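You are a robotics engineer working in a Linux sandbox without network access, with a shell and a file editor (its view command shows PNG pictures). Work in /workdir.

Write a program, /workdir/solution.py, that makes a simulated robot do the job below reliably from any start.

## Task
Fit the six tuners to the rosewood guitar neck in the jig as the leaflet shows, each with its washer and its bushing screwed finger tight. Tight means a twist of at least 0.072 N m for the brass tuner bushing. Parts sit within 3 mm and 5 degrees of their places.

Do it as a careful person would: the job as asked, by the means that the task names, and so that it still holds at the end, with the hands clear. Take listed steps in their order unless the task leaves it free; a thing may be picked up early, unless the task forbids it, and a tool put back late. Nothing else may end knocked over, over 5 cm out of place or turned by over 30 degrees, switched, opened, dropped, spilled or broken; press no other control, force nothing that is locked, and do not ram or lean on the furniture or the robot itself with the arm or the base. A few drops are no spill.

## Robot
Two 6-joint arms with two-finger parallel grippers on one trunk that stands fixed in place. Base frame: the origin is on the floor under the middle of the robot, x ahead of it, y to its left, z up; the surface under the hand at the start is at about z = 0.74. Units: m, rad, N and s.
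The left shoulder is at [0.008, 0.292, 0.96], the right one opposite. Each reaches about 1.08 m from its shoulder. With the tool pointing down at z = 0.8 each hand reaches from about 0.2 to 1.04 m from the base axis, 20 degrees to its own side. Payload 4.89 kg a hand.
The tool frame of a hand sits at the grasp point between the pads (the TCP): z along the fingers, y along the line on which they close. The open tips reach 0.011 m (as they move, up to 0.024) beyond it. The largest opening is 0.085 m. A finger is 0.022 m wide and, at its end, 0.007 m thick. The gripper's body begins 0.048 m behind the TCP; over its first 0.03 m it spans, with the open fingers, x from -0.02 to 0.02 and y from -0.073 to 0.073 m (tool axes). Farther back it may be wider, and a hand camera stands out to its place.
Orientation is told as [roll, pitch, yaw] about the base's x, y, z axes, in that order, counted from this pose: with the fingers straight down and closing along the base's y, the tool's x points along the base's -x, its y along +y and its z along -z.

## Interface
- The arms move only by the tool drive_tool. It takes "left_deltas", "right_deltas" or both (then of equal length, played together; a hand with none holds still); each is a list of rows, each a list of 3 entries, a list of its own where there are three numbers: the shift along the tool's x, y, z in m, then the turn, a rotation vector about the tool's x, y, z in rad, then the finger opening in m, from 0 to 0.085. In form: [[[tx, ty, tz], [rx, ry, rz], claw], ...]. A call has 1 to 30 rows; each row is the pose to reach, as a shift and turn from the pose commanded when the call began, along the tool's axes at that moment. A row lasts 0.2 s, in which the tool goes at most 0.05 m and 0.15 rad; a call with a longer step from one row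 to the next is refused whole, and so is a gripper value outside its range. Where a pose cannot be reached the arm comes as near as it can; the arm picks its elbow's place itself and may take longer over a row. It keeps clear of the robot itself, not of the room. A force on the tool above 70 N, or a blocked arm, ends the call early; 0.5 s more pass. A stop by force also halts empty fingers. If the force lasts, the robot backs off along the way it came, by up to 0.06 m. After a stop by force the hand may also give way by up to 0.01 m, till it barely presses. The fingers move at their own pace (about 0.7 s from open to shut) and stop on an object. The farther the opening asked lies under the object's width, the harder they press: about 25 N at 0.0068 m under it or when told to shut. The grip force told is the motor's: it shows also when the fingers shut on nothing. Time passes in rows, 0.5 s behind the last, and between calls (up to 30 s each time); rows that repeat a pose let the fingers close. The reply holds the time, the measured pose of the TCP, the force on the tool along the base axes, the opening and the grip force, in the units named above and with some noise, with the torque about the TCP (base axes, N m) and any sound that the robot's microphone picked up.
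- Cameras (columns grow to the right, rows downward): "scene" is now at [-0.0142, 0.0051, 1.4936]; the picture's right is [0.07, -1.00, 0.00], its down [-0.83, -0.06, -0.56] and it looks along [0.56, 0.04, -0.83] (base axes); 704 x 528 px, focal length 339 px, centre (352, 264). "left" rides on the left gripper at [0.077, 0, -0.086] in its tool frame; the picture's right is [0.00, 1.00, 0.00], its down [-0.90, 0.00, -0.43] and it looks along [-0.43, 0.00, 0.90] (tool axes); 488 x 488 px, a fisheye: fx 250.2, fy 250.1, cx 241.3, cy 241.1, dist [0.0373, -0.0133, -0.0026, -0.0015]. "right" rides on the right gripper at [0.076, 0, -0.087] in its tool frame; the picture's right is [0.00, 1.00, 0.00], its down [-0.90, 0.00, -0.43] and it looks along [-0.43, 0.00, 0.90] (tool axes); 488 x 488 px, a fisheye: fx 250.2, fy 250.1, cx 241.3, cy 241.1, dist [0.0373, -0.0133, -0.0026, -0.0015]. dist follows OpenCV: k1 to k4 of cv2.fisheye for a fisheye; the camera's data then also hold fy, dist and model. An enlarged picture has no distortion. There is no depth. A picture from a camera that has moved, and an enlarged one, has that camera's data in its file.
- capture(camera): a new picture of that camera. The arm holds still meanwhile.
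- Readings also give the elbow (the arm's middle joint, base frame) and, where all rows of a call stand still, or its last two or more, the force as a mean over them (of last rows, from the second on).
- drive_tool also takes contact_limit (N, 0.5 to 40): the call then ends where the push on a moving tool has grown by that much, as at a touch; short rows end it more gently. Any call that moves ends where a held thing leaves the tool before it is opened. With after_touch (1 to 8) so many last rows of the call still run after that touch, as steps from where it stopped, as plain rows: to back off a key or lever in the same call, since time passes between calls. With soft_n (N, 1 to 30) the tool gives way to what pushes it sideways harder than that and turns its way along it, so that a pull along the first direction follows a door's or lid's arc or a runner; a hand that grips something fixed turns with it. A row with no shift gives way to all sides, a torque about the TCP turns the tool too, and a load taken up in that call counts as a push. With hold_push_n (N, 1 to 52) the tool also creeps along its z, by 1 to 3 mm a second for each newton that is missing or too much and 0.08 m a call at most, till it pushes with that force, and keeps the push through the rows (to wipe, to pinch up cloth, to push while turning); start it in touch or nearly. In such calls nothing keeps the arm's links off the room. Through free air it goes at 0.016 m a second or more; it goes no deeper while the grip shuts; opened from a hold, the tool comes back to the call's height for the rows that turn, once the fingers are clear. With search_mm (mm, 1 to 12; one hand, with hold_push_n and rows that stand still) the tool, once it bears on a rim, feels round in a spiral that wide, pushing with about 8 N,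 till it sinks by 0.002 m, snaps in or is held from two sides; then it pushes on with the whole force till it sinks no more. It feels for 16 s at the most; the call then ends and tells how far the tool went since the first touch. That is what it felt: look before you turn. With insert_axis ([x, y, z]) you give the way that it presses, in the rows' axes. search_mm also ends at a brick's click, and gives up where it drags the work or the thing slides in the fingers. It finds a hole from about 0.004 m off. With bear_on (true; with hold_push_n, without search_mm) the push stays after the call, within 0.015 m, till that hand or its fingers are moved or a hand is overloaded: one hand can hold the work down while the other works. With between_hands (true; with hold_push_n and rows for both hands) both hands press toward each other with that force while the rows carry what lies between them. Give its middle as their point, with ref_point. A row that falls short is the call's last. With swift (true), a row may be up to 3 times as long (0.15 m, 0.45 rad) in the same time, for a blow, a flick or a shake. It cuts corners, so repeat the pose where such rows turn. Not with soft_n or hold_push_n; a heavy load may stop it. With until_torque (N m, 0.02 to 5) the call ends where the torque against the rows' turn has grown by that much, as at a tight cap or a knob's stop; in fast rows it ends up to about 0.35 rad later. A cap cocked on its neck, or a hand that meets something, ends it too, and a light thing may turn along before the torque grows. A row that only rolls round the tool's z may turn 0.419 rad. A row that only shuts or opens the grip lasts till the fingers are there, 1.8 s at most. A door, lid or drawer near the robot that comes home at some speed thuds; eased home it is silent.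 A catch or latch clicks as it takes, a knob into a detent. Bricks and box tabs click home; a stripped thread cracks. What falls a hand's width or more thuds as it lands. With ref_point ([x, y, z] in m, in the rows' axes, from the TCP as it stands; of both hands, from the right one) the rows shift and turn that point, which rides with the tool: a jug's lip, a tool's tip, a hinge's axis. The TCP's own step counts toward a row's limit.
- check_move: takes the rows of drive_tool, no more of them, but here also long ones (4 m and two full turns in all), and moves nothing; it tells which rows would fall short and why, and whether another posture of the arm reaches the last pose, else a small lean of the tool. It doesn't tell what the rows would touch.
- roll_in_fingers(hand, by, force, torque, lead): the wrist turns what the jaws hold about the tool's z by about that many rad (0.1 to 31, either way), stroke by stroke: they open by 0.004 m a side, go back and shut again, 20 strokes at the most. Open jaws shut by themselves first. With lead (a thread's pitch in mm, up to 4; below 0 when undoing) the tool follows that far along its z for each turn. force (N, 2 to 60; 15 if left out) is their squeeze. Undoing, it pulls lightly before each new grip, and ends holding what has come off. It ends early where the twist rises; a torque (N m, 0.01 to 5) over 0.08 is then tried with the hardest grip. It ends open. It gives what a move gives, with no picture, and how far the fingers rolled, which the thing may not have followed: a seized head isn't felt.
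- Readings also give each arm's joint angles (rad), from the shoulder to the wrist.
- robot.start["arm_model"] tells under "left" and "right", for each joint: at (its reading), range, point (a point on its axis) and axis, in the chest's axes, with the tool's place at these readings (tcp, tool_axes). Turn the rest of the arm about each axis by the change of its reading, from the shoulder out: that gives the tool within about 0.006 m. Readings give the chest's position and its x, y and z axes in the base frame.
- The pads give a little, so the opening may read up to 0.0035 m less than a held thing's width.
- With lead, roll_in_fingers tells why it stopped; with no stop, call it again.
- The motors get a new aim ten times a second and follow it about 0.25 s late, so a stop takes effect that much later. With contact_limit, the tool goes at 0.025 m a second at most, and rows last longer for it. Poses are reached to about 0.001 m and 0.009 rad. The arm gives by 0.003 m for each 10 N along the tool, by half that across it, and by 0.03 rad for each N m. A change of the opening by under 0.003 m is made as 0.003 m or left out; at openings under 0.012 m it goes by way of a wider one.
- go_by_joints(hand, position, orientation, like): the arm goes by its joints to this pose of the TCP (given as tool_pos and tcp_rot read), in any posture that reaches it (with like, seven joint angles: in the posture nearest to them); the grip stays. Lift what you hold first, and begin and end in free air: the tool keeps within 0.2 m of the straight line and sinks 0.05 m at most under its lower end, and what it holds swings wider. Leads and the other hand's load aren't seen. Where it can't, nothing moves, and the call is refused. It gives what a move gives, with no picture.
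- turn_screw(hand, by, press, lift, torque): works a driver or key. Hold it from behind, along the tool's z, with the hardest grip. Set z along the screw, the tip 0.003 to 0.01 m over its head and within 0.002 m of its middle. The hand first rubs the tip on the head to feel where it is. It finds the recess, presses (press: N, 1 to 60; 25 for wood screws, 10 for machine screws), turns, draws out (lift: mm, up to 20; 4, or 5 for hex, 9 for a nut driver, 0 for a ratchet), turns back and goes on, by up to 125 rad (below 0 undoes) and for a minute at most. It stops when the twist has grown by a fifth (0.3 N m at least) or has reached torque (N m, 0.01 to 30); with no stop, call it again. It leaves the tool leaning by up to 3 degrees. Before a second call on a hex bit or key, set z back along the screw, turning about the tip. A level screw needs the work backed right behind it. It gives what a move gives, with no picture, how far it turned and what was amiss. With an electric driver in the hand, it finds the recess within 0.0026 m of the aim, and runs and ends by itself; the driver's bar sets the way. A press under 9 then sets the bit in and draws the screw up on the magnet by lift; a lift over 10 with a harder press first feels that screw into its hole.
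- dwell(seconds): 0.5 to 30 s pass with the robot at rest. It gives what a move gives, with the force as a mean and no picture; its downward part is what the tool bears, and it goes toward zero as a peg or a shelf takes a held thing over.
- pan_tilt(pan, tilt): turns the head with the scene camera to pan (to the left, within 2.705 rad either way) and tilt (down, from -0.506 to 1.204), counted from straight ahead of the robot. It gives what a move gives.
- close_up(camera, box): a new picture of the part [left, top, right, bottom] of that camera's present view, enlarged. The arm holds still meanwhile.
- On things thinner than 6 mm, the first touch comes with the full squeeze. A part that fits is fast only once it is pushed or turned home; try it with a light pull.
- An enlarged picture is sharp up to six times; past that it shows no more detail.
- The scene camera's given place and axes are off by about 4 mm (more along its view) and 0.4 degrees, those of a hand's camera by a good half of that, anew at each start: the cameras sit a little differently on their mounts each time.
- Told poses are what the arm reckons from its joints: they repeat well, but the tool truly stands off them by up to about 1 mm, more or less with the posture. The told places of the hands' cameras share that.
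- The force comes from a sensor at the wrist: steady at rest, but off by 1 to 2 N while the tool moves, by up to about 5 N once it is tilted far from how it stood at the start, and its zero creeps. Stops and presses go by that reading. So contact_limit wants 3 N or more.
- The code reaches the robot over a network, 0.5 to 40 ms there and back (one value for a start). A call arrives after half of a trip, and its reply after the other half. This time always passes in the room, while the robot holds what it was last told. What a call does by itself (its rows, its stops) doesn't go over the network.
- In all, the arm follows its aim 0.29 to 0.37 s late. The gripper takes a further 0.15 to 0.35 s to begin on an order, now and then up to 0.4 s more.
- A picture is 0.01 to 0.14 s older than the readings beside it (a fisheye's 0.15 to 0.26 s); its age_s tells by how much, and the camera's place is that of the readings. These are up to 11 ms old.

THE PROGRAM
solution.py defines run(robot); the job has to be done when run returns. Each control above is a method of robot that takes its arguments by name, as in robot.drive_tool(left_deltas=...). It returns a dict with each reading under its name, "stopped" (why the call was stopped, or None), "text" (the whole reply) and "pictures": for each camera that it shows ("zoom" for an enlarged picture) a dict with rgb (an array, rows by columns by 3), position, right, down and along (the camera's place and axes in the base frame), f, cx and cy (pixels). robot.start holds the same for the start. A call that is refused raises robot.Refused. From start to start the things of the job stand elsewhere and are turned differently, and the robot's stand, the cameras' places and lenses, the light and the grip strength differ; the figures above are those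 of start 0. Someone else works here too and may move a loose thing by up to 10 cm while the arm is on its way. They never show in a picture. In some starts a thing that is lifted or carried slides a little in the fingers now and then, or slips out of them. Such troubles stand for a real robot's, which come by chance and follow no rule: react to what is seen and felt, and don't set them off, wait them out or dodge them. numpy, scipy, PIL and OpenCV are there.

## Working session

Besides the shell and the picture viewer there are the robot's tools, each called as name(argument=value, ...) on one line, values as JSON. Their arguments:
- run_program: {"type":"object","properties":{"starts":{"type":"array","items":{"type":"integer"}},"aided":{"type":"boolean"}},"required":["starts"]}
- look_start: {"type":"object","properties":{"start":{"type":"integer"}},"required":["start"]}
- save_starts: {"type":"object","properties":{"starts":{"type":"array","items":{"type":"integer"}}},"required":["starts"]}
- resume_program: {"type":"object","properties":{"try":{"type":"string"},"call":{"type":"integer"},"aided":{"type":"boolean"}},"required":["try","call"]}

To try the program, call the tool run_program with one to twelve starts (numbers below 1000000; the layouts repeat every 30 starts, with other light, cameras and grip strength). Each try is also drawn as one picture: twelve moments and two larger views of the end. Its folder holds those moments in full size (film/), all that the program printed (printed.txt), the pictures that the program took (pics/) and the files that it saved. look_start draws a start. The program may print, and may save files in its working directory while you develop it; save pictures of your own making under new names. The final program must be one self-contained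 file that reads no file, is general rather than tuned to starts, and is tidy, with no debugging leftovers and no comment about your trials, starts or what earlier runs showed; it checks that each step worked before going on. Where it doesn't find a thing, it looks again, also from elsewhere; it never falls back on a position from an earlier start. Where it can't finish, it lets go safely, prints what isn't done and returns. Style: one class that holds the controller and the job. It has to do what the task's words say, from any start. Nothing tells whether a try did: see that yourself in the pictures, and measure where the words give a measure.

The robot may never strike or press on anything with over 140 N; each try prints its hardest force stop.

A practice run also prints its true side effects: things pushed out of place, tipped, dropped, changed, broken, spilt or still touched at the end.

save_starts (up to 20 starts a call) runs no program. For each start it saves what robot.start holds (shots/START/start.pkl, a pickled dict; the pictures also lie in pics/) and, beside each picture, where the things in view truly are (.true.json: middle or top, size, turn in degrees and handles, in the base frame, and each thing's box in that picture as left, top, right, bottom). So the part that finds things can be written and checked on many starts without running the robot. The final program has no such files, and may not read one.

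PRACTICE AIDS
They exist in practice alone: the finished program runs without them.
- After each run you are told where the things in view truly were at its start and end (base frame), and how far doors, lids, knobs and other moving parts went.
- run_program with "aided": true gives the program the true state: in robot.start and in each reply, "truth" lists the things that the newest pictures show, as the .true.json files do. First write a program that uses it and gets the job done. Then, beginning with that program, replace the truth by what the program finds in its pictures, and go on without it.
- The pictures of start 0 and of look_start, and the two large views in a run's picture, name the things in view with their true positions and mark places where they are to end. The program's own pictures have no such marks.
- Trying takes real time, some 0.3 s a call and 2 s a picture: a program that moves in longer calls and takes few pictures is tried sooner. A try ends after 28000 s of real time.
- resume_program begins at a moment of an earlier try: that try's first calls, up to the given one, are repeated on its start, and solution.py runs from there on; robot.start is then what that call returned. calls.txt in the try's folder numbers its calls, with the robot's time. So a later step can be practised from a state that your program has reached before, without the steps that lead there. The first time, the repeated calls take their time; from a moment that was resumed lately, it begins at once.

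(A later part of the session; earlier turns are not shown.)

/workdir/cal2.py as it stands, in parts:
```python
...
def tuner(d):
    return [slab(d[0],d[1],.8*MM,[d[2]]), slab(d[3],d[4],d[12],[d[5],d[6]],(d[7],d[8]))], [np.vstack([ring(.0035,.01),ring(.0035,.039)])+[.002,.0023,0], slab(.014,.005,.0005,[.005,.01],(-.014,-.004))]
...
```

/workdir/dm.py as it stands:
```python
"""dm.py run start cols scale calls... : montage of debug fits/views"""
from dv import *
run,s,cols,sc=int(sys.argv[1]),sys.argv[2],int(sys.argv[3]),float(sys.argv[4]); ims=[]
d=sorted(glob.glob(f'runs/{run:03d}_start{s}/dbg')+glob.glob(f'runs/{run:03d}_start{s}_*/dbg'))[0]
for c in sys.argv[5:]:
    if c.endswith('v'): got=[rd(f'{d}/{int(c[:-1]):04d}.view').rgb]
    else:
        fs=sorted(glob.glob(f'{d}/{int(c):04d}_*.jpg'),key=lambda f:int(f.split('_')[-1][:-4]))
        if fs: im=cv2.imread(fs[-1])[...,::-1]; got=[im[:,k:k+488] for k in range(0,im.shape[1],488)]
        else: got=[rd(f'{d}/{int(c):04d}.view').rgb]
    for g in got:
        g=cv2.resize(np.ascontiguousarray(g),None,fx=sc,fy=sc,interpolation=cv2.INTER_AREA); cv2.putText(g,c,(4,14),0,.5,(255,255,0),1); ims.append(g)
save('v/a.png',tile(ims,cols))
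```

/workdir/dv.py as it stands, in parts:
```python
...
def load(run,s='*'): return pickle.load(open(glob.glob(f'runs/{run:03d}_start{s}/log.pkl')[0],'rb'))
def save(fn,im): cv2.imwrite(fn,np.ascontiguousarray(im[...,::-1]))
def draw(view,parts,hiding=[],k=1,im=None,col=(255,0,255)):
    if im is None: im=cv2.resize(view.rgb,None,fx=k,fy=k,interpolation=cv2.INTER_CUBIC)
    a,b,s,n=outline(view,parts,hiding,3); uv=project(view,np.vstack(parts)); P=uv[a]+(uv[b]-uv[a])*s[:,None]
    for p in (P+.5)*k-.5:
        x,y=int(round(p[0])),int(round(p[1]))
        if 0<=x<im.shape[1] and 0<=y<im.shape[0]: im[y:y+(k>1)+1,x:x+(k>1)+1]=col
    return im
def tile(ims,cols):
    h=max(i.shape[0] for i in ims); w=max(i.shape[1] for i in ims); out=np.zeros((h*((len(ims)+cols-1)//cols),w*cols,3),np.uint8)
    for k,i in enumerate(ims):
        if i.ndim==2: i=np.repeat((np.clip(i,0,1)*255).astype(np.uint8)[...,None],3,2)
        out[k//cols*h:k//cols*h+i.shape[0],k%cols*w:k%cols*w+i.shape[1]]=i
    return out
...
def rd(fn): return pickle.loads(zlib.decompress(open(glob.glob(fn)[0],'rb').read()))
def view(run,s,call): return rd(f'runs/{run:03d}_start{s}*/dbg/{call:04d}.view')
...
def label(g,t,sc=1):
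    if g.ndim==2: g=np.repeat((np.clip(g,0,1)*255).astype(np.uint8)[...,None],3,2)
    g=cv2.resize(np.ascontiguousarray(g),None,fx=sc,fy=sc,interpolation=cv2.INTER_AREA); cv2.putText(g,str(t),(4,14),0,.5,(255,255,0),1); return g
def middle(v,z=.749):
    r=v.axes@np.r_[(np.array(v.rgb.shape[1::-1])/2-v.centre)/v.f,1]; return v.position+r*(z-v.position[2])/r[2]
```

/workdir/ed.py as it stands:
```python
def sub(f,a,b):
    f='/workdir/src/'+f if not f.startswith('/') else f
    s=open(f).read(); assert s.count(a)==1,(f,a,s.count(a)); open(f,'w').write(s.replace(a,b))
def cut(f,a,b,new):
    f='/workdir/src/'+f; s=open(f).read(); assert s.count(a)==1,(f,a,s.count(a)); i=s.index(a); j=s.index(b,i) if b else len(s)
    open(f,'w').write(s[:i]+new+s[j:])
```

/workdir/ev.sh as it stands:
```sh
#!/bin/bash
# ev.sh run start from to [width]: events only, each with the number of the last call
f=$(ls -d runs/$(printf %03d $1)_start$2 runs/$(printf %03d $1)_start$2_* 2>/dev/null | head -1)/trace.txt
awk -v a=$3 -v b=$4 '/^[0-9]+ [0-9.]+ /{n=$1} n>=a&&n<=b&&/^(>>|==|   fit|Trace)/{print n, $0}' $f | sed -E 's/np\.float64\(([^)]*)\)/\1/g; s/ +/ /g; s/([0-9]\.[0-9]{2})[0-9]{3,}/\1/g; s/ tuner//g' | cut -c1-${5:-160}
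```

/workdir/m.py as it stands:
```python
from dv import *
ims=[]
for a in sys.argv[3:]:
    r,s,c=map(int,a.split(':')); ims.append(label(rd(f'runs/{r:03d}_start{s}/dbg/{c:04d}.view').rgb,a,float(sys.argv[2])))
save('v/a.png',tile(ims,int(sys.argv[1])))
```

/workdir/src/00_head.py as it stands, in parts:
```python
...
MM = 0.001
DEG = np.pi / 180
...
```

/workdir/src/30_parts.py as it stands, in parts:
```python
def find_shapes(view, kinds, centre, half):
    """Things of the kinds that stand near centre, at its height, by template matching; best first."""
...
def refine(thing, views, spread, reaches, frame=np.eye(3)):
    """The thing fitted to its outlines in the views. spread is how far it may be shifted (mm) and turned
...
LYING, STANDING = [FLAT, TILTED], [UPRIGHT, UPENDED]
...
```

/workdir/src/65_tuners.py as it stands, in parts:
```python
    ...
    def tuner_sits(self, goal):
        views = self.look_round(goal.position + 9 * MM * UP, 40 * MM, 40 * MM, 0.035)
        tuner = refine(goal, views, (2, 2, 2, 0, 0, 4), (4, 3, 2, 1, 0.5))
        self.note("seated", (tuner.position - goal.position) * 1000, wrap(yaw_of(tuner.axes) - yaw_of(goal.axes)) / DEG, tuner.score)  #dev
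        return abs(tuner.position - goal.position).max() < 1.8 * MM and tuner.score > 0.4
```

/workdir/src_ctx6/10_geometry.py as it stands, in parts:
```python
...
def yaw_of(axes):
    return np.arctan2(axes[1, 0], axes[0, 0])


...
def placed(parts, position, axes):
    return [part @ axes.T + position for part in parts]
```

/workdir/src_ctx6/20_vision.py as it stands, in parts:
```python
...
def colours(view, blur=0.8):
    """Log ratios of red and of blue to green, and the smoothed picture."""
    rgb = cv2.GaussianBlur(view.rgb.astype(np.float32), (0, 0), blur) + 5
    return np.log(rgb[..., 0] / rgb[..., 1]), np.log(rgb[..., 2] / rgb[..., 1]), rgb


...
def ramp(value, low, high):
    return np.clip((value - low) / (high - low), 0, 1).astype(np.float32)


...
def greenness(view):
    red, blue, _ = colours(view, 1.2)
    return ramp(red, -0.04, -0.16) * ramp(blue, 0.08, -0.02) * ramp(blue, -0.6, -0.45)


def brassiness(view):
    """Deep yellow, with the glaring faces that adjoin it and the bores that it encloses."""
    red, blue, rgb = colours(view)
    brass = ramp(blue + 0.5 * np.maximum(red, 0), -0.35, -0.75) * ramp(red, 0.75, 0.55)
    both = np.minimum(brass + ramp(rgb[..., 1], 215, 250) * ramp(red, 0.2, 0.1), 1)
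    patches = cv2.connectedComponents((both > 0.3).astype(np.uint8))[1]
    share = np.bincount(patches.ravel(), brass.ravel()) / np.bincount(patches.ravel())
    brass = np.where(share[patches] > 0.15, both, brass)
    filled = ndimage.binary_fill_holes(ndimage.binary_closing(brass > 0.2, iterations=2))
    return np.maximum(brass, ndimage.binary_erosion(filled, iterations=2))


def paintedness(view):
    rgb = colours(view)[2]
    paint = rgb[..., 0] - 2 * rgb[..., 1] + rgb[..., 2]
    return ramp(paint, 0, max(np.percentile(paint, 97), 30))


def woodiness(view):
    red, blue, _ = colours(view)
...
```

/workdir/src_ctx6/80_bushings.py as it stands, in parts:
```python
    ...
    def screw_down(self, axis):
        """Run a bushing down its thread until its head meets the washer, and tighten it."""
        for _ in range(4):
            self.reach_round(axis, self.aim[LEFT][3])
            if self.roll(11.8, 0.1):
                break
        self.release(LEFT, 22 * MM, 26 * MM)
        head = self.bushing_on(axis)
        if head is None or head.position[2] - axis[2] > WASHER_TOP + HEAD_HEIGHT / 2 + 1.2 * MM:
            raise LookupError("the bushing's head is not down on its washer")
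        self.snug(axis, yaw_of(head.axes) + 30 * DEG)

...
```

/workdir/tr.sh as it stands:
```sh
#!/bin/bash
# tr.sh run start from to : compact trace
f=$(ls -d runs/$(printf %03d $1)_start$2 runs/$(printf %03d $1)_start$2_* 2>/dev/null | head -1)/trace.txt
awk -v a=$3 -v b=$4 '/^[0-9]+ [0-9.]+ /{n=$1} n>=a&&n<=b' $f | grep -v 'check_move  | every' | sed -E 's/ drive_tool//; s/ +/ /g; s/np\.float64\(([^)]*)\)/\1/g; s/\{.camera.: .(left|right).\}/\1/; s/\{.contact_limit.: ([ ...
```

```bash
cd /workdir; cat dv.py; ./ev.sh 34 23 1240 1330 220; python3 m.py 4 0.75 34:23:1251 34:23:1255 34:23:1303 34:23:1307
```

```text
import pickle,glob,json,sys,os
for _f in sorted(glob.glob('/workdir/src/[0-4]*.py')): exec(open(_f).read())
np.set_printoptions(precision=4,suppress=True,linewidth=170)
def load(run,s='*'): return pickle.load(open(glob.glob(f'runs/{run:03d}_start{s}/log.pkl')[0],'rb'))
def save(fn,im): cv2.imwrite(fn,np.ascontiguousarray(im[...,::-1]))
def draw(view,parts,hiding=[],k=1,im=None,col=(255,0,255)):
    if im is None: im=cv2.resize(view.rgb,None,fx=k,fy=k,interpolation=cv2.INTER_CUBIC)
    a,b,s,n=outline(view,parts,hiding,3); uv=project(view,np.vstack(parts)); P=uv[a]+(uv[b]-uv[a])*s[:,None]
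    for p in (P+.5)*k-.5:
        x,y=int(round(p[0])),int(round(p[1]))
        if 0<=x<im.shape[1] and 0<=y<im.shape[0]: im[y:y+(k>1)+1,x:x+(k>1)+1]=col
    return im
def tile(ims,cols):
    h=max(i.shape[0] for i in ims); w=max(i.shape[1] for i in ims); out=np.zeros((h*((len(ims)+cols-1)//cols),w*cols,3),np.uint8)
    for k,i in enumerate(ims):
        if i.ndim==2: i=np.repeat((np.clip(i,0,1)*255).astype(np.uint8)[...,None],3,2)
        out[k//cols*h:k//cols*h+i.shape[0],k%cols*w:k%cols*w+i.shape[1]]=i
    return out
import zlib
def rd(fn): return pickle.loads(zlib.decompress(open(glob.glob(fn)[0],'rb').read()))
def view(run,s,call): return rd(f'runs/{run:03d}_start{s}*/dbg/{call:04d}.view')
def truth(s):
    th={}
    for f in glob.glob(f'shots/{s%30}/pics/*.true.json'):
        for t in json.load(open(f))['things']: th[(t['name'],tuple(t['centre']))]=t
    return list(th.values())
def true_tuners(s):
    out=[]
    for t in truth(s):
        if 'side tuner' in t['name']:
            bass='bass' in t['name']; A=turn(np.radians(t['yaw']+(90 if bass else 270)))
            out.append(make_thing(BASS if bass else TREBLE,np.r_[t['centre'][:2],.749]-A@[-.0107,-.0014 if bass else .0014,0],A))
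    return out
def matcol(v):
    red,blue,rgb=colours(v,1.2); g=(red<-.1)&(blue<0.1)&(rgb[...,1]>40)
    return np.array([np.median(red[g]),np.median(blue[g])]) if g.mean()>.05 else None
_G={}
def wb(run,s,call):
    if (run,s) not in _G: _G[run,s]=white_balance(rd(sorted(glob.glob(f'runs/{run:03d}_start{s}/dbg/*.view'))[0]))
    v=rd(f'runs/{run:03d}_start{s}/dbg/{call:04d}.view'); v.rgb=np.minimum(v.rgb*_G[run,s],255).astype(np.uint8); return v
def calls(run,s): return [int(os.path.basename(f)[:4]) for f in sorted(glob.glob(f'runs/{run:03d}_start{s}/dbg/*.view'))]
def label(g,t,sc=1):
    if g.ndim==2: g=np.repeat((np.clip(g,0,1)*255).astype(np.uint8)[...,None],3,2)
    g=cv2.resize(np.ascontiguousarray(g),None,fx=sc,fy=sc,interpolation=cv2.INTER_AREA); cv2.putText(g,str(t),(4,14),0,.5,(255,255,0),1); return g
def middle(v,z=.749):
    r=v.axes@np.r_[(np.array(v.rgb.shape[1::-1])/2-v.centre)/v.f,1]; return v.position+r*(z-v.position[2])/r[2]
1243 >> twists [0. 0.09 0.12 0.12 0.14 0.16 0.18]
1246 == checkpoint 1246 ('fit_bushing', (5,))
1251 >> seen []
1255 >> seen []
1261 >> seen []
1266 >> seen []
1270 >> seen []
1274 >> seen []
1278 >> seen []
1283 >> seen []
1283 >> TROUBLE no loose bushing is to be seen
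1283 == checkpoint 1283 ('fit_bushing', (5,))
1292 fit 1292_313 [0. 0. 0. 0. 0. 0. 0. 0.] [0. 0.]
1292 fit 1292_314 [0. 0. 0. 0. 0. 0. 0. 0.] [0. 0.]
1292 fit 1292_315 [0. 0. 0. 0. 0. 0. 0. 0.] [0. 0.]
1292 fit 1292_316 [0. 0. 0. 0. 0. 0. 0. 0.] [0. 0.]
1292 fit 1292_317 [0. 0. 0. 0. 0. 0. 0. 0.] [0. 0.]
1292 fit 1292_318 [0. 0. 0. 0. 0. 0. 0. 0.] [0. 0.]
1292 >> head [0. 0. 4.] 0.0 0.0
1297 >> seen []
1303 >> seen []
1307 >> seen []
1313 >> seen []
1318 >> seen []
1322 >> seen []
1326 >> seen []
1330 >> seen []
```

View /workdir/v/a.png

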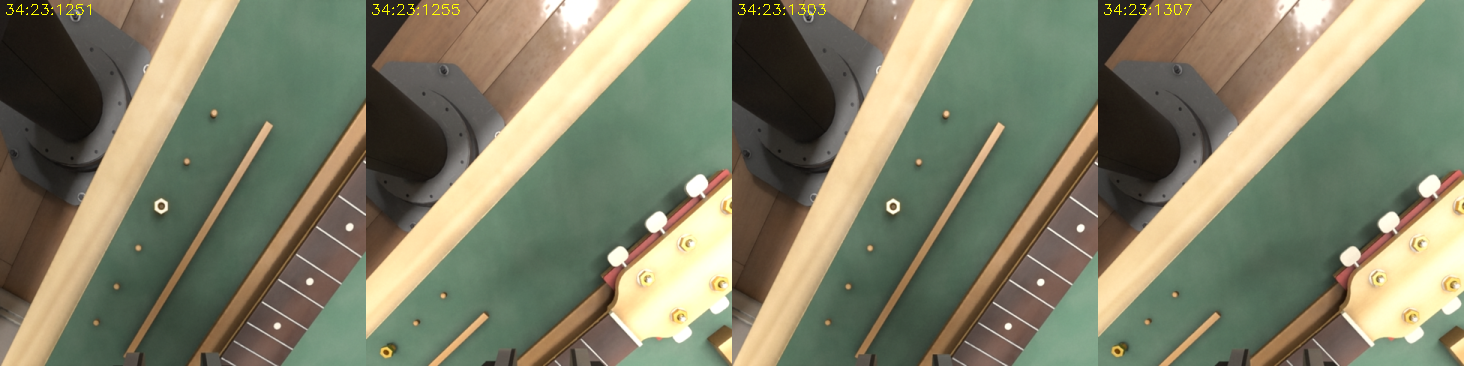

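```bash
cd /workdir; cat > t.py <<'EOF'
from dv import *
from multiprocessing import Pool
def brass2(view):
    red, blue, rgb = colours(view)
    brass = ramp(blue + 0.5 * np.maximum(red, 0), -0.35, -0.75) * ramp(red, 0.75, 0.55)
    both = np.minimum(brass + ramp(rgb[..., 1], 215, 250) * ramp(red, 0.2, 0.1), 1)
    whole = ndimage.binary_fill_holes(both > 0.3)
    patches = cv2.connectedComponents(whole.astype(np.uint8))[1]
    signs = np.maximum(brass, whole & (both <= 0.3))
    share = np.bincount(patches.ravel(), signs.ravel()) / np.bincount(patches.ravel())
    brass = np.where(share[patches] > 0.15, both, brass)
    filled = ndimage.binary_fill_holes(ndimage.binary_closing(brass > 0.2, iterations=2))
    return np.maximum(brass, ndimage.binary_erosion(filled, iterations=2))
def f(a):
    r,s,c=a; v=rd(f'runs/{r:03d}_start{s}*/dbg/{c:04d}.view'); o,n=brassiness(v),brass2(v)
    return a,float((n-o).clip(0).sum()),float((o-n).clip(0).sum())
if __name__=='__main__':
    jobs=[]
    for r in (32,34):
      for d in sorted(glob.glob(f'runs/{r:03d}_start*')):
        s=int(d.split('start')[1].split('_')[0]); t=open(d+'/trace.txt').read()
        m=[l for l in t.split('\n') if "checkpoint" in l and 'fit_bushing' in l]
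        if not m: continue
        c0=int(m[0].split()[2])
        jobs+=[(r,s,int(os.path.basename(x)[:4])) for x in sorted(glob.glob(d+'/dbg/*.view')) if int(os.path.basename(x)[:4])>c0]
    with Pool(8) as p: res=p.map(f,jobs,20)
    pickle.dump(res,open('v/br.pkl','wb'))
    print(len(res),sum(x[1]>40 for x in res),sum(x[2]>40 for x in res))
    print([(a,int(p),int(m)) for a,p,m in res if p>40][:150])
EOF
nproc; time python3 t.py; python3 - <<'EOF'
import os; os.chdir('/workdir')
from t import *
for c in (1251,1303):
    v=view(34,23,c); n=brass2(v); print(n[260:290,200:230].sum(), brassiness(v)[260:290,200:230].sum())
EOF
```

```text
2
1650 130 0
[((32, 11, 696), 811, 0), ((32, 11, 741), 14098, 0), ((32, 11, 775), 725, 0), ((32, 11, 816), 14096, 0), ((32, 11, 963), 3084, 0), ((32, 11, 1056), 621, 0), ((32, 11, 1161), 786, 0), ((32, 11, 1204), 702, 0), ((32, 12, 788), 2851, 0), ((32, 12, 1165), 336, 0), ((32, 12, 1175), 214, 0), ((32, 12, 1218), 658, 0), ((32, 12, 1222), 16899, 0), ((32, 12, 1238), 47490, 0), ((32, 12, 1342), 47501, 0), ((32, 12, 1366), 206, 0), ((32, 12, 1380), 357, 0), ((32, 14, 717), 3153, 0), ((32, 14, 733), 3124, 0), ((32, 14, 884), 3059, 0), ((32, 14, 1079), 3197, 0), ((32, 14, 1267), 19032, 0), ((32, 14, 1293), 3086, 0), ((32, 14, 1314), 46174, 0), ((32, 14, 1343), 3091, 0), ((32, 14, 1438), 3057, 0), ((32, 14, 1453), 607, 0), ((32, 14, 1498), 3191, 0), ((32, 14, 1513), 533, 0), ((32, 15, 835), 10942, 0), ((32, 15, 1265), 291, 0), ((32, 16, 666), 1111, 0), ((32, 16, 798), 900, 0), ((32, 16, 807), 738, 0), ((32, 16, 856), 9659, 0), ((32, 16, 881), 336, 0), ((32, 16, 956), 279, 0), ((32, 16, 965), 684, 0), ((32, 16, 1080), 237, 0), ((32, 16, 1123), 302, 0), ((32, 16, 1156), 295, 0), ((32, 16, 1249), 648, 0), ((32, 18, 688), 712, 0), ((32, 18,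 742), 10894, 0), ((32, 18, 850), 1105, 0), ((32, 18, 932), 582, 0), ((32, 18, 953), 1086, 0), ((32, 18, 980), 918, 0), ((32, 18, 1206), 335, 0), ((32, 18, 1214), 886, 0), ((32, 18, 1239), 639, 0), ((32, 18, 1259), 314, 0), ((32, 18, 1267), 942, 0), ((32, 18, 1292), 723, 0), ((32, 18, 1316), 1072, 0), ((32, 18, 1346), 635, 0), ((32, 18, 1370), 551, 0), ((32, 18, 1400), 777, 0), ((32, 18, 1412), 355, 0), ((32, 18, 1420), 891, 0), ((32, 18, 1454), 831, 0), ((32, 18, 1474), 921, 0), ((32, 19, 663), 378, 0), ((32, 19, 781), 16905, 0), ((32, 19, 782), 6807, 0), ((32, 19, 810), 425, 0), ((32, 19, 835), 925, 0), ((32, 19, 844), 914, 0), ((32, 5, 612), 818, 0), ((32, 5, 691), 332, 0), ((32, 5, 736), 16700, 0), ((32, 5, 764), 345, 0), ((32, 5, 809), 13177, 0), ((32, 5, 839), 1084, 0), ((32, 5, 985), 1063, 0), ((32, 5, 1080), 596, 0), ((32, 5, 1126), 7902, 0), ((32, 6, 594), 1258, 0), ((32, 6, 620), 713, 0), ((32, 6, 631), 740, 0), ((32, 6, 677), 12321, 0), ((32, 6, 706), 1469, 0), ((32, 6, 753), 11920, 0), ((32, 6, 791), 1101, 0), ((32, 6, 823), 1019, 0), ((32, 6, 867), 11888, 0), ((32, 6, 905), 955, 0), ((32, 6, 948), 11224, 0), ((32, 6, 1023), 987, 0), ((32, 6, 1111), 207, 0), ((32, 7, 728), 635, 0), ((32, 7, 1076), 6973, 0), ((32, 7, 1169), 14369, 0), ((32, 7, 1216), 10727, 0), ((34, 1, 782), 668, 0), ((34, 1, 882), 11331, 0), ((34, 1, 1019), 920, 0), ((34, 1, 1442), 10492, 0), ((34, 13, 674), 724, 0), ((34, 13, 719), 11828, 0), ((34, 13, 788), 390, 0), ((34, 13, 820), 1151, 0), ((34, 13, 933), 393, 0), ((34, 13, 970), 764, 0), ((34, 13, 1082), 164, 0), ((34, 13, 1346), 212, 0), ((34, 17, 836), 5272, 0), ((34, 17, 1019), 920, 0), ((34, 17, 1025), 328, 0), ((34, 17, 1143), 128, 0), ((34, 17, 1334), 10381, 0), ((34, 23, 621), 210, 0), ((34, 23, 750), 221, 0), ((34, 23, 810), 5905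, 0), ((34, 23, 1114), 217, 0), ((34, 23, 1251), 206, 0), ((34, 23, 1303), 223, 0), ((34, 23, 1359), 326, 0), ((34, 4, 701), 769, 0), ((34, 4, 733), 376, 0), ((34, 4, 780), 13307, 0), ((34, 4, 850), 374, 0), ((34, 4, 1075), 12673, 0), ((34, 4, 1449), 521, 0), ((34, 8, 732), 234, 0), ((34, 8, 801), 1044, 0), ((34, 8, 812), 687, 0), ((34, 8, 859), 12392, 0), ((34, 8, 1074), 677, 0), ((34, 8, 1363), 14552, 0)]
207.66388 1.429089
224.79742 0.9086194
real	0m34.493s
user	1m2.779s
sys	0m5.236s
```

```bash
cd /workdir; cat > t2.py <<'EOF'
from t import *
ims=[]
for a in [(32,11,696),(32,11,741),(32,11,963),(32,12,1165),(32,12,1238),(32,14,717),(32,18,1214),(32,18,1316),(34,13,719),(34,13,788),(34,8,801),(32,6,791)]:
    v=rd(f'runs/{a[0]:03d}_start{a[1]}*/dbg/{a[2]:04d}.view'); d=(brass2(v)-brassiness(v)).clip(0)[...,None]
    ims.append(label((v.rgb*(1-.6*d)+.6*d*np.array([255,0,255])).astype(np.uint8),a,.6))
save('v/a.png',tile(ims,4))
EOF
python3 t2.py
```

```text
(no output)
```

View /workdir/v/a.png

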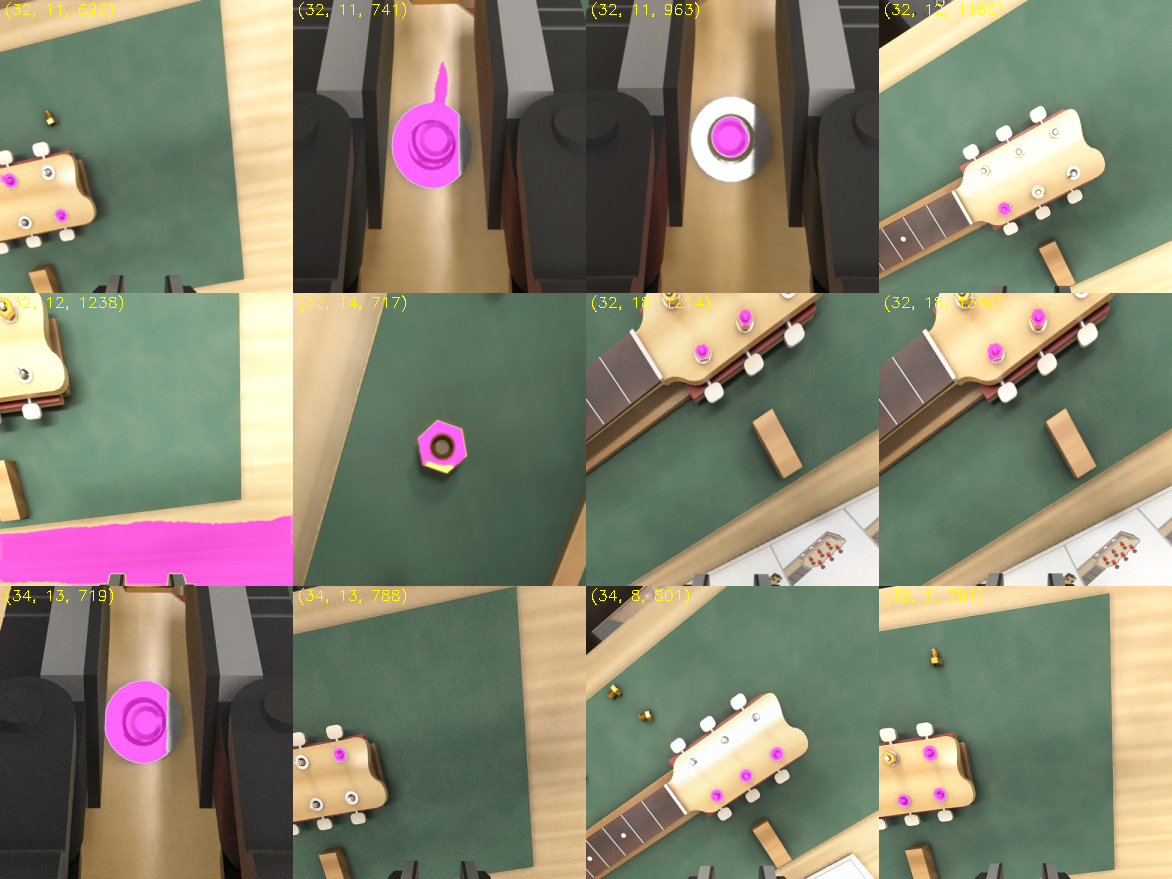

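```bash
cd /workdir; python3 - <<'EOF'
s=open('t.py').read()
i=s.index('    whole = '); j=s.index('    filled = ')
s=s[:i]+'''    whole = ndimage.binary_fill_holes(both > 0.3)
    patches = cv2.connectedComponents(whole.astype(np.uint8))[1]

    def share(image):
        return (np.bincount(patches.ravel(), image.ravel()) / np.bincount(patches.ravel()))[patches]

    on_mat = share(cv2.dilate(greenness(view), np.ones((9, 9), np.uint8))) > 0.05
    brass = np.where(share(np.maximum(brass, whole & (both <= 0.3) & on_mat)) > 0.15, both, brass)
'''+s[j:]
s=s.replace('Pool(8)','Pool(2)')
open('t.py','w').write(s)
EOF
python3 t.py; cat > t2.py <<'EOF'
from t import *
ims=[]
res=[a for a,p,m in pickle.load(open('v/br.pkl','rb')) if p>40]
for a in res[:30]:
    v=rd(f'runs/{a[0]:03d}_start{a[1]}*/dbg/{a[2]:04d}.view'); d=(brass2(v)-brassiness(v)).clip(0)[...,None]
    ims.append(label((v.rgb*(1-.6*d)+.6*d*np.array([255,0,255])).astype(np.uint8),a,.45))
save('v/a.png',tile(ims,6))
EOF
python3 t2.py
```

```text
1650 17 3
[((32, 14, 717), 3153, 0), ((32, 14, 733), 3124, 0), ((32, 14, 884), 3059, 0), ((32, 14, 1079), 3197, 0), ((32, 14, 1293), 3086, 0), ((32, 14, 1343), 3091, 0), ((32, 14, 1438), 3057, 0), ((32, 14, 1498), 3191, 0), ((32, 16, 965), 42, 0), ((34, 17, 1334), 10381, 0), ((34, 23, 621), 210, 0), ((34, 23, 750), 221, 0), ((34, 23, 1114), 217, 0), ((34, 23, 1251), 206, 0), ((34, 23, 1303), 223, 0), ((34, 23, 1359), 326, 0), ((34, 8, 732), 234, 0)]
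```

View /workdir/v/a.png

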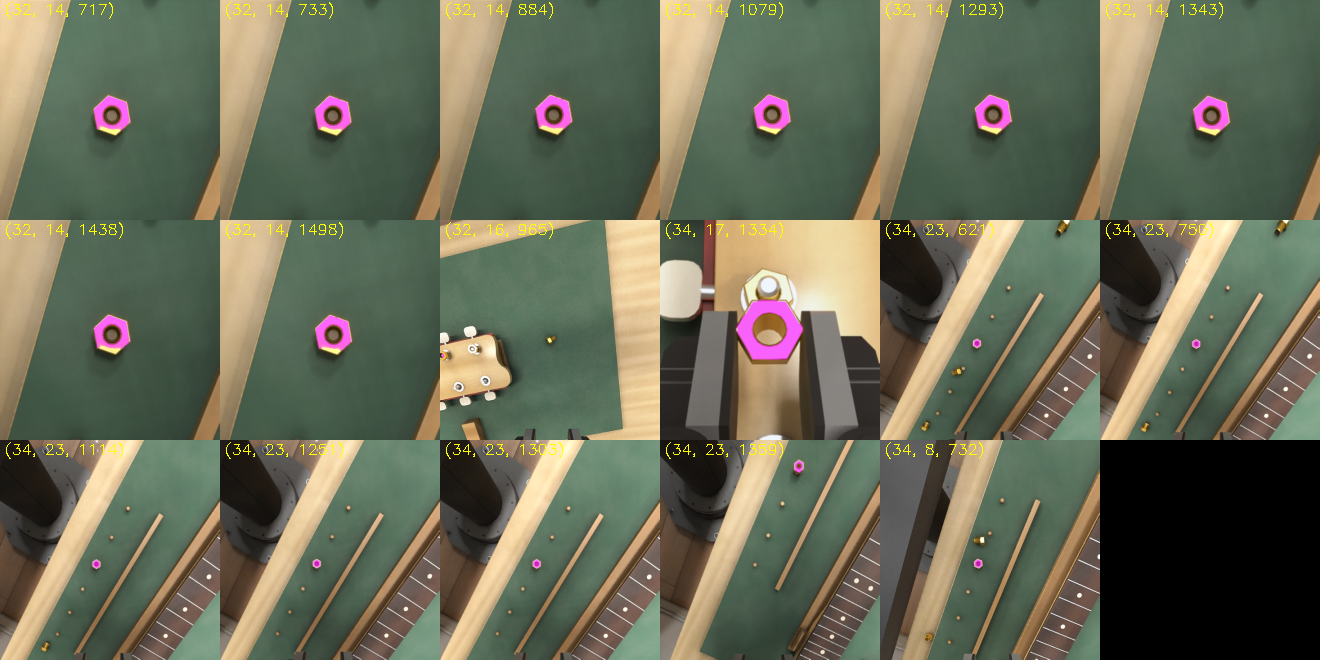

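```bash
cd /workdir; python3 - <<'EOF'
from ed import *
import pickle
print([x for x in pickle.load(open('v/br.pkl','rb')) if x[2]>40])
cut('20_vision.py','def brassiness(view):','def paintedness','''def brassiness(view):
    """Deep yellow, with the glaring faces that adjoin it and the bores that it encloses.
    On the mat, a bore is enough to tell that a glaring face is brass."""
    red, blue, rgb = colours(view)
    brass = ramp(blue + 0.5 * np.maximum(red, 0), -0.35, -0.75) * ramp(red, 0.75, 0.55)
    both = np.minimum(brass + ramp(rgb[..., 1], 215, 250) * ramp(red, 0.2, 0.1), 1)
    patches = cv2.connectedComponents(ndimage.binary_fill_holes(both > 0.3).astype(np.uint8))[1]

    def share(image):
        return (np.bincount(patches.ravel(), image.ravel()) / np.bincount(patches.ravel()))[patches]

    on_mat = share(cv2.dilate(greenness(view), np.ones((9, 9), np.uint8))) > 0.05
    bores = (patches > 0) & (both <= 0.3)
    brass = np.where(share(np.maximum(brass, bores & on_mat)) > 0.15, both, brass)
    filled = ndimage.binary_fill_holes(ndimage.binary_closing(brass > 0.2, iterations=2))
    return np.maximum(brass, ndimage.binary_erosion(filled, iterations=2))


''')
sub('65_tuners.py','''        return abs(tuner.position - goal.position).max() < 1.8 * MM and tuner.score > 0.4''',
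'''        x, y, z = (tuner.position - goal.position) / MM
        return max(abs(x), abs(y)) < 2 and -3 < z < 1 and tuner.score > 0.4''')
sub('80_bushings.py','''        for _ in range(4):
            self.reach_round''','''        for _ in range(6):
            self.reach_round''')
EOF
./ev.sh 34 1 745 830 200; ./tr.sh 34 8 765 790 330
```

```text
[((32, 12, 1034), 0.0, 197.1392822265625), ((32, 15, 836), 0.0, 7751.75439453125), ((32, 19, 1181), 0.0, 6010.4013671875)]
748 >> seen [('upended bushing', [0.212, -0.081, 0.749], 0.57), ('toppled5', [0.491, 0.36, 0.749], 0.65), ('bass', [0.18, 0.2, 0.749], 0.57)]
755 fit 0755_220 [ 0.15 -0.18 0. -0. -0. 47.44 0. 0. ] [0.22]
755 fit 0755_221 [ 0.56 0.28 0. -0. -0. 82.67 0. 0. ] [0.21]
755 fit 0755_222 [-0.76 -0.12 -0. -0. -0. 1.84 0. 0. ] [0.44]
755 fit 0755_223 [ -0.38 -0.07 -0. -0. -0. -94. 0. 0. ] [0.44]
755 >> close [('bushing', 0.22), ('tilted bushing', 0.21), ('upright bushing', 0.44), ('upended bushing', 0.44)]
755 >> grasps left [(0.8, 30, 0, -7), (0.8, 330, 0, -7), (1.2, 15, 0, -5), (1.2, 345, 0, -5)]
765 fit 0765_224 [ 0.51 0.16 -0.35 0. 0. 60.43 -0.07 0.02] [0.47 0.48]
765 fit 0765_225 [ 1.53 0.85 -4.01 0. -0. 74.63 -0.2 -0.52] [0.8 1. ]
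765 >> fits [('upright bushing', -11.9, 0.47), ('upended bushing', -9.7, 0.8)]
765 fit 0765_226 [ 0.03 0.03 -0. 0. -0. 3.67 0. 0. ] [1.]
767 >> TROUBLE something is in the way of the upended bushing
768 == checkpoint 768 ('fit_bushing', (0,))
777 fit 0777_227 [0. 0. 0. 0. 0. 0. 0. 0.] [0. 0.]
777 fit 0777_228 [0. 0. 0. 0. 0. 0. 0. 0.] [0. 0.]
777 fit 0777_229 [0. 0. 0. 0. 0. 0. 0. 0.] [0. 0.]
777 fit 0777_230 [0. 0. 0. 0. 0. 0. 0. 0.] [0. 0.]
777 fit 0777_231 [0. 0. 0. 0. 0. 0. 0. 0.] [0. 0.]
777 fit 0777_232 [0. 0. 0. 0. 0. 0. 0. 0.] [0. 0.]
777 >> head [0. 0. 4.] 0.0 0.0
782 >> seen [('toppled5', [0.491, 0.36, 0.749], 0.65), ('bass', [0.18, 0.2, 0.749], 0.57)]
790 >> seen [('upended bushing', [0.211, -0.082, 0.749], 0.38), ('toppled5', [0.491, 0.36, 0.749], 0.65), ('bass', [0.18, 0.2, 0.749], 0.57)]
797 fit 0797_233 [ 0.07 0.27 0. -0. -0. 57.37 0. 0. ] [0.22]
797 fit 0797_234 [ 0.62 0.21 0. 0. 0. -98.09 0. 0. ] [0.23]
797 fit 0797_235 [ -0.06 0.75 -0. -0. -0. -66.43 0. 0. ] [0.3]
797 fit 0797_236 [ -0.14 0.14 -0. -0. -0. -51.66 0. 0. ] [0.4]
797 >> close [('bushing', 0.22), ('tilted bushing', 0.23), ('upright bushing', 0.3), ('upended bushing', 0.4)]
797 >> grasps left [(0.2, 330, 0, -5), (1.3, 330, 0, -7), (2.1, 330, 18, -7), (2.3, 150, 0, 5)]
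807 fit 0807_237 [ 0.3 -0.22 -0.29 -0. -0. -11.53 -0.04 0.17] [0.45 0.42]
807 fit 0807_238 [ 0.68 0.48 -2.64 0. -0. 284.98 -0.32 -0.44] [0.69 0.85]
807 >> fits [('upright bushing', -13.7, 0.42), ('upended bushing', -9.9, 0.69)]
807 fit 0807_239 [ 0.06 0.02 -0. 0. -0. 22.43 0. 0. ] [0.87]
809 >> TROUBLE something is in the way of the upended bushing
810 == checkpoint 810 ('fit_bushing', (0,))
819 fit 0819_240 [0. 0. 0. 0. 0. 0. 0. 0.] [0. 0.]
819 fit 0819_241 [0. 0. 0. 0. 0. 0. 0. 0.] [0. 0.]
819 fit 0819_242 [0. 0. 0. 0. 0. 0. 0. 0.] [0. 0.]
819 fit 0819_243 [0. 0. 0. 0. 0. 0. 0. 0.] [0. 0.]
819 fit 0819_244 [0. 0. 0. 0. 0. 0. 0. 0.] [0. 0.]
819 fit 0819_245 [0. 0. 0. 0. 0. 0. 0. 0.] [0. 0.]
819 >> head [0. 0. 4.] 0.0 0.0
824 >> seen [('toppled5', [0.491, 0.36, 0.749], 0.65), ('bass', [0.18, 0.2, 0.749], 0.57)]
828 >> seen [('bushing', [0.275, 0.165, 0.749], 0.75), ('bushing', [0.254, 0.127, 0.749], 0.36), ('upright bushing', [0.259, 0.079, 0.749], 0.34), ('toppled5', [0.491, 0.36, 0.749], 0.65), ('bass', [0
765 852.5 l [ 206.9 -226.3 795.7 -3347.2 4. 2. ] w12.0 g25.6 F[-0.3, -0.3, -1.0] M[0.05, -0.03, -0.04] 
766 852.5 check_move | left hand would fall short: row 1 (row 1: the arm would meet the other arm; short by 0.004 m and 0.0 rad; another posture of the arm reaches the last pose)
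767 852.5 check_move | left hand would fall short: row 1, 2 (row 1: the arm would meet the other arm; short by 0.004 m and 0.0 rad; another posture of the arm reaches the last pose)
768 852.5 check_move | left hand would fall short: row 1 (row 1: the arm would meet the other arm; short by 0.004 m and 0.0 rad; another posture of the arm reaches the last pose)
769 852.5 check_move | left hand would fall short: row 1, 2 (row 1: the arm would meet the other arm; short by 0.004 m and 0.0 rad; another posture of the arm reaches the last pose)
770 852.5 check_move | left hand would fall short: row 1 (row 1: the arm would meet the other arm; short by 0.004 m and 0.0 rad; another posture of the arm reaches the last pose)
771 852.5 check_move | left hand would fall short: row 1, 2 (row 1: the arm would meet the other arm; short by 0.004 m and 0.0 rad; another posture of the arm reaches the last pose)
772 852.5 check_move | left hand would fall short: row 1 (row 1: the arm would meet the other arm; short by 0.004 m and 0.0 rad; another posture of the arm reaches the last pose)
773 852.5 check_move | left hand would fall short: row 1, 2 (row 1: the arm would meet the other arm; short by 0.004 m and 0.0 rad; another posture of the arm reaches the last pose)
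774 852.5 check_move | left hand would fall short: row 1, 12, 13, 14, 15 (row 1: the arm would meet the other arm; short by 0.004 m and 0.0 rad; no clear posture reaches the last pose from here; it does with the tool turned by [-0.14, 0.087, -0.506] rad about the base axes)
775 852.5 check_move | left hand would fall short: row 1, 2, 15, 16, 17, 18, 19 (row 1: the arm would meet the other arm; short by 0.004 m and 0.0 rad; no clear posture reaches the last pose from here; it does with the tool turned by [-0.14, 0.087, -0.506] rad about the base axes)
776 852.5 check_move | left hand would fall short: row 1 (row 1: the arm would meet the other arm; short by 0.004 m and 0.0 rad; another posture of the arm reaches the last pose)
777 852.5 check_move | left hand would fall short: row 1, 2 (row 1: the arm would meet the other arm; short by 0.004 m and 0.0 rad; another posture of the arm reaches the last pose)
778 852.5 check_move | left hand would fall short: row 1, 5, 6, 7 (row 1: the arm would meet the other arm; short by 0.004 m and 0.0 rad; no clear posture reaches the last pose from here; it does with the tool turned by [-0.14, 0.227, 0.0] rad about the base axes)
779 852.5 check_move | left hand would fall short: row 1, 2, 8, 9, 10, 11 (row 1: the arm would meet the other arm; short by 0.004 m and 0.0 rad; no clear posture reaches the last pose from here; it does with the tool turned by [-0.14, 0.227, 0.0] rad about the base axes)
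>> TROUBLE the upended bushing cannot be put down
780 854.1 l [ 206.9 -226.3 855.1 -3347.2 4. 2. ] w12.0 g25.5 F[-0.5, 0.1, -0.7] M[0.0, -0.06, -0.03] | left hand out of reach, approached as far as the arm can: row 4 (row 4: the arm would meet the other arm; short by 0.004 m and 0.0 rad)
781 855.0 l [ 206.9 -226.2 855.1 -3347.2 4. 2. ] w12.0 g25.8 F[-0.4, 0.2, -0.6] M[-0.02, -0.05, -0.03] 
782 859.7 CL3 l [ 206.9 -226.5 815.4 -3347.2 4. 2. ] w12.0 g25.6 F[-0.1, 0.0, -0.3] M[0.0, -0.02, -0.01] 
783 864.4 CL3 l [ 206.8 -226.5 775.4 -3347.2 4. 2. ] w12.0 g25.5 F[-0.3, -0.1, -0.2] M[0.02, -0.04, 0.0] 
784 866.4 CL3 l [ 206.8 -226.4 765.8 -3347.2 4. 2. ] w12.0 g25.6 F[-0.5, 0.3, 0.4] M[-0.05, -0.06, -0.01] | TOUCH
785 867.7 l [ 206.7 -226.4 765.7 -3347.2 4. 2. ] w22.3 g0.0 F[-0.2, 0.3, -0.2] M[-0.05, -0.02, -0.01] 
786 869.0 l [ 206.7 -226.4 765.7 -3347.2 4. 2. ] w22.3 g0.1 F[-0.6, 0.4, -0.2] M[-0.05, -0.07, -0.01] 
787 870.7 l [ 206.7 -226.5 855.6 -3347.2 4. 2. ] w22.3 g0.1 F[-0.4, 0.4, -0.7] M[-0.05, -0.06, -0.03] | left hand out of reach, approached as far as the arm can: row 5 (row 5: the arm would meet the other arm; short by 0.003 m and 0.0 rad)
== checkpoint 787 ('fit_bushing', (0,))
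789 875.0 l [ 361.2 163.4 855.8 -873. 0. -5. ] w22.3 g0.0 F[-0.8, -0.4, -0.5] M[0.07, -0.14, -0.03] 
790 876.5 l [ 361.4 163.3 848.2 -873. 2. -2. ] w22.3 g0.1 F[-0.4, -0.2, -0.3] M[0.02, -0.05, -0.01] 
```

```bash
cd /workdir; ./ev.sh 34 4 685 760 170 | grep -v ' fit '; ./tr.sh 34 1 764 768 200;  python3 dm.py 34 1 5 0.6 755 765 797 807
```

```text
691 >> close [('bushing', 0.2), ('tilted bushing', 0.25), ('upright bushing', 0.26), ('upended bushing', 0.39)]
694 >> grasps left [(0.2, 330, 0, -5), (0.5, 150, 0, 0), (0.5, 330, 0, 0), (0.8, 330, 0, -7)]
705 >> fits [('upright bushing', -14.3, 0.5), ('upended bushing', -10.8, 0.96)]
707 >> TROUBLE something is in the way of the upended bushing
708 == checkpoint 708 ('fit_bushing', (0,))
717 >> head [0.0113 0.3255 9.2208] 21.31 0.02
722 >> seen [('bushing', [0.233, -0.019, 0.749], 0.63), ('bushing', [0.25, -0.112, 0.749], 0.46), ('bushing', [0.236, -0.114, 0.749], 0.33)]
727 >> close [('bushing', 0.81), ('tilted bushing', 0.87), ('upright bushing', 0.32), ('upended bushing', 0.23)]
727 >> grasps left [(0.9, 180, 0, 0), (0.9, 270, 0, 0), (1.2, 90, 0, -5), (1.3, 0, 0, 5)]
737 >> fits [('bushing', 0.6, 0.83), ('tilted bushing', 0.2, 0.81)]
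754 == checkpoint 754 ('fit_bushing', (0,))
760 >> close [('bushing', 0.96), ('tilted bushing', 0.75), ('upright bushing', 0.26), ('upended bushing', 0.23)]
764 868.9 l [204.1 -81.4 804.4 526. -2. 0. ] w18.4 g0.2 F[-0.4, 0.1, 1.1] M[-0.05, -0.11, -0.01] 
765 868.9 close_up left
T [(' washer', [0.411, 0.2, 0.799], -33.0, 0, [0.798, 0.799]), (' washer', [0.41, 0.112, 0.799], -42.0, 0, [0.798, 0.799]), (' washer', [0.362, 0.199, 0.799], -35.0, 0, [0.798, 0.799]), (' washer', [0
 fit 0765_224 [ 0.51 0.16 -0.35 0. 0. 60.43 -0.07 0.02] [0.47 0.48]
 fit 0765_225 [ 1.53 0.85 -4.01 0. -0. 74.63 -0.2 -0.52] [0.8 1. ]
>> fits [('upright bushing', -11.9, 0.47), ('upended bushing', -9.7, 0.8)]
 fit 0765_226 [ 0.03 0.03 -0. 0. -0. 3.67 0. 0. ] [1.]
766 870.0 l [204.9 -80.9 795.3 607. -2. 0. ] w18.4 g0.1 F[-0.3, 0.0, 0.9] M[-0.02, -0.09, -0.01] 
767 872.7 CL3.0 l [204.8 -81.4 773.1 606. -2. -1. ] w18.4 g0.0 F[-0.7, -0.9, 2.0] M[0.07, -0.15, -0.03] | TOUCH
>> TROUBLE something is in the way of the upended bushing
768 874.3 l [204.7 -81. 859.7 606. -2. -1. ] w18.4 g0.1 F[-0.5, -0.8, 0.5] M[0.08, -0.13, -0.01] 
== checkpoint 768 ('fit_bushing', (0,))
```

View /workdir/v/a.png

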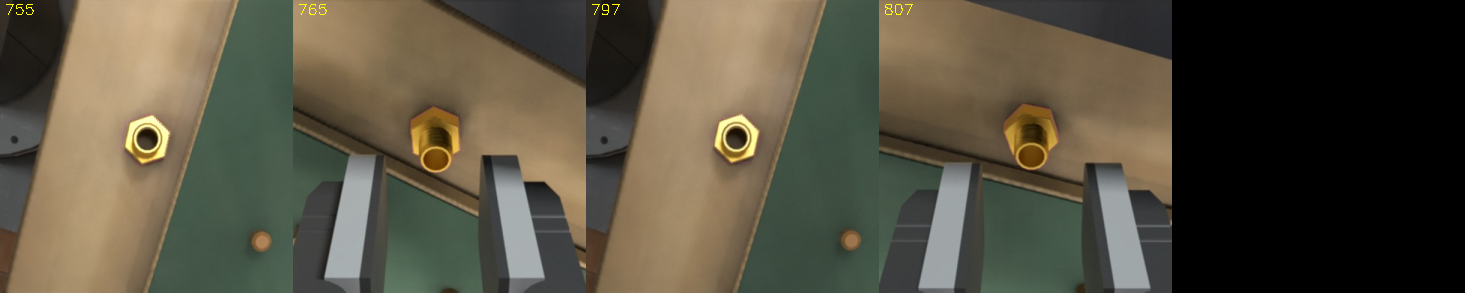

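```bash
cd /workdir; cat > t2.py <<'EOF'
from dv import *
ims=[]
for r,s,c in [(34,1,755),(34,1,797),(34,4,691)]:
    v=view(r,s,c); ims+=[label(v.rgb,c,.6),label(brassiness(v),c,.6)]
    for z in (.749,.74):
        m=middle(v,z)
        for k in STANDING:
            t=find_shapes(v,[k],m,.03)
            if not t: print(c,z,k.name,None); continue
            f=refine(t[0],[v],(2,2,0,0,0,8),(2,1.5,1,.5)); print(c,z,k.name,round(t[0].score,2),f.position*1000,round(yaw_of(f.axes)/DEG%60,1),round(f.score,2))
    ims.append(label(draw(v,placed(f.kind.edged,f.position,f.axes)),c,.6))
save('v/a.png',tile(ims,6))
EOF
python3 t2.py
```

```text
755 0.749 upright bushing 0.45 [426.7438 145.055  749.    ] 27.8 0.33
755 0.749 upended bushing 0.41 [432.2568 144.5829 749.    ] 10.8 0.21
755 0.74 upright bushing 0.46 [429.3545 142.2463 740.    ] 21.1 0.35
755 0.74 upended bushing 0.42 [432.4517 139.4435 740.    ] 47.3 0.31
797 0.749 upright bushing 0.78 [210.5849 -76.5636 749.    ] 5.6 0.3
797 0.749 upended bushing 0.78 [211.1557 -77.3278 749.    ] 4.0 0.44
797 0.74 upright bushing 0.86 [210.019  -77.4671 740.    ] 5.2 0.46
797 0.74 upended bushing 0.85 [210.7956 -76.9701 740.    ] 4.3 0.73
691 0.749 upright bushing 0.77 [ 208.2379 -183.321   749.    ] 27.2 0.24
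691 0.749 upended bushing 0.77 [ 207.1832 -184.5679  749.    ] 34.0 0.41
691 0.74 upright bushing 0.84 [ 206.9934 -185.0381  740.    ] 51.6 0.49
691 0.74 upended bushing 0.84 [ 206.8072 -185.3482  740.    ] 52.5 0.84
```

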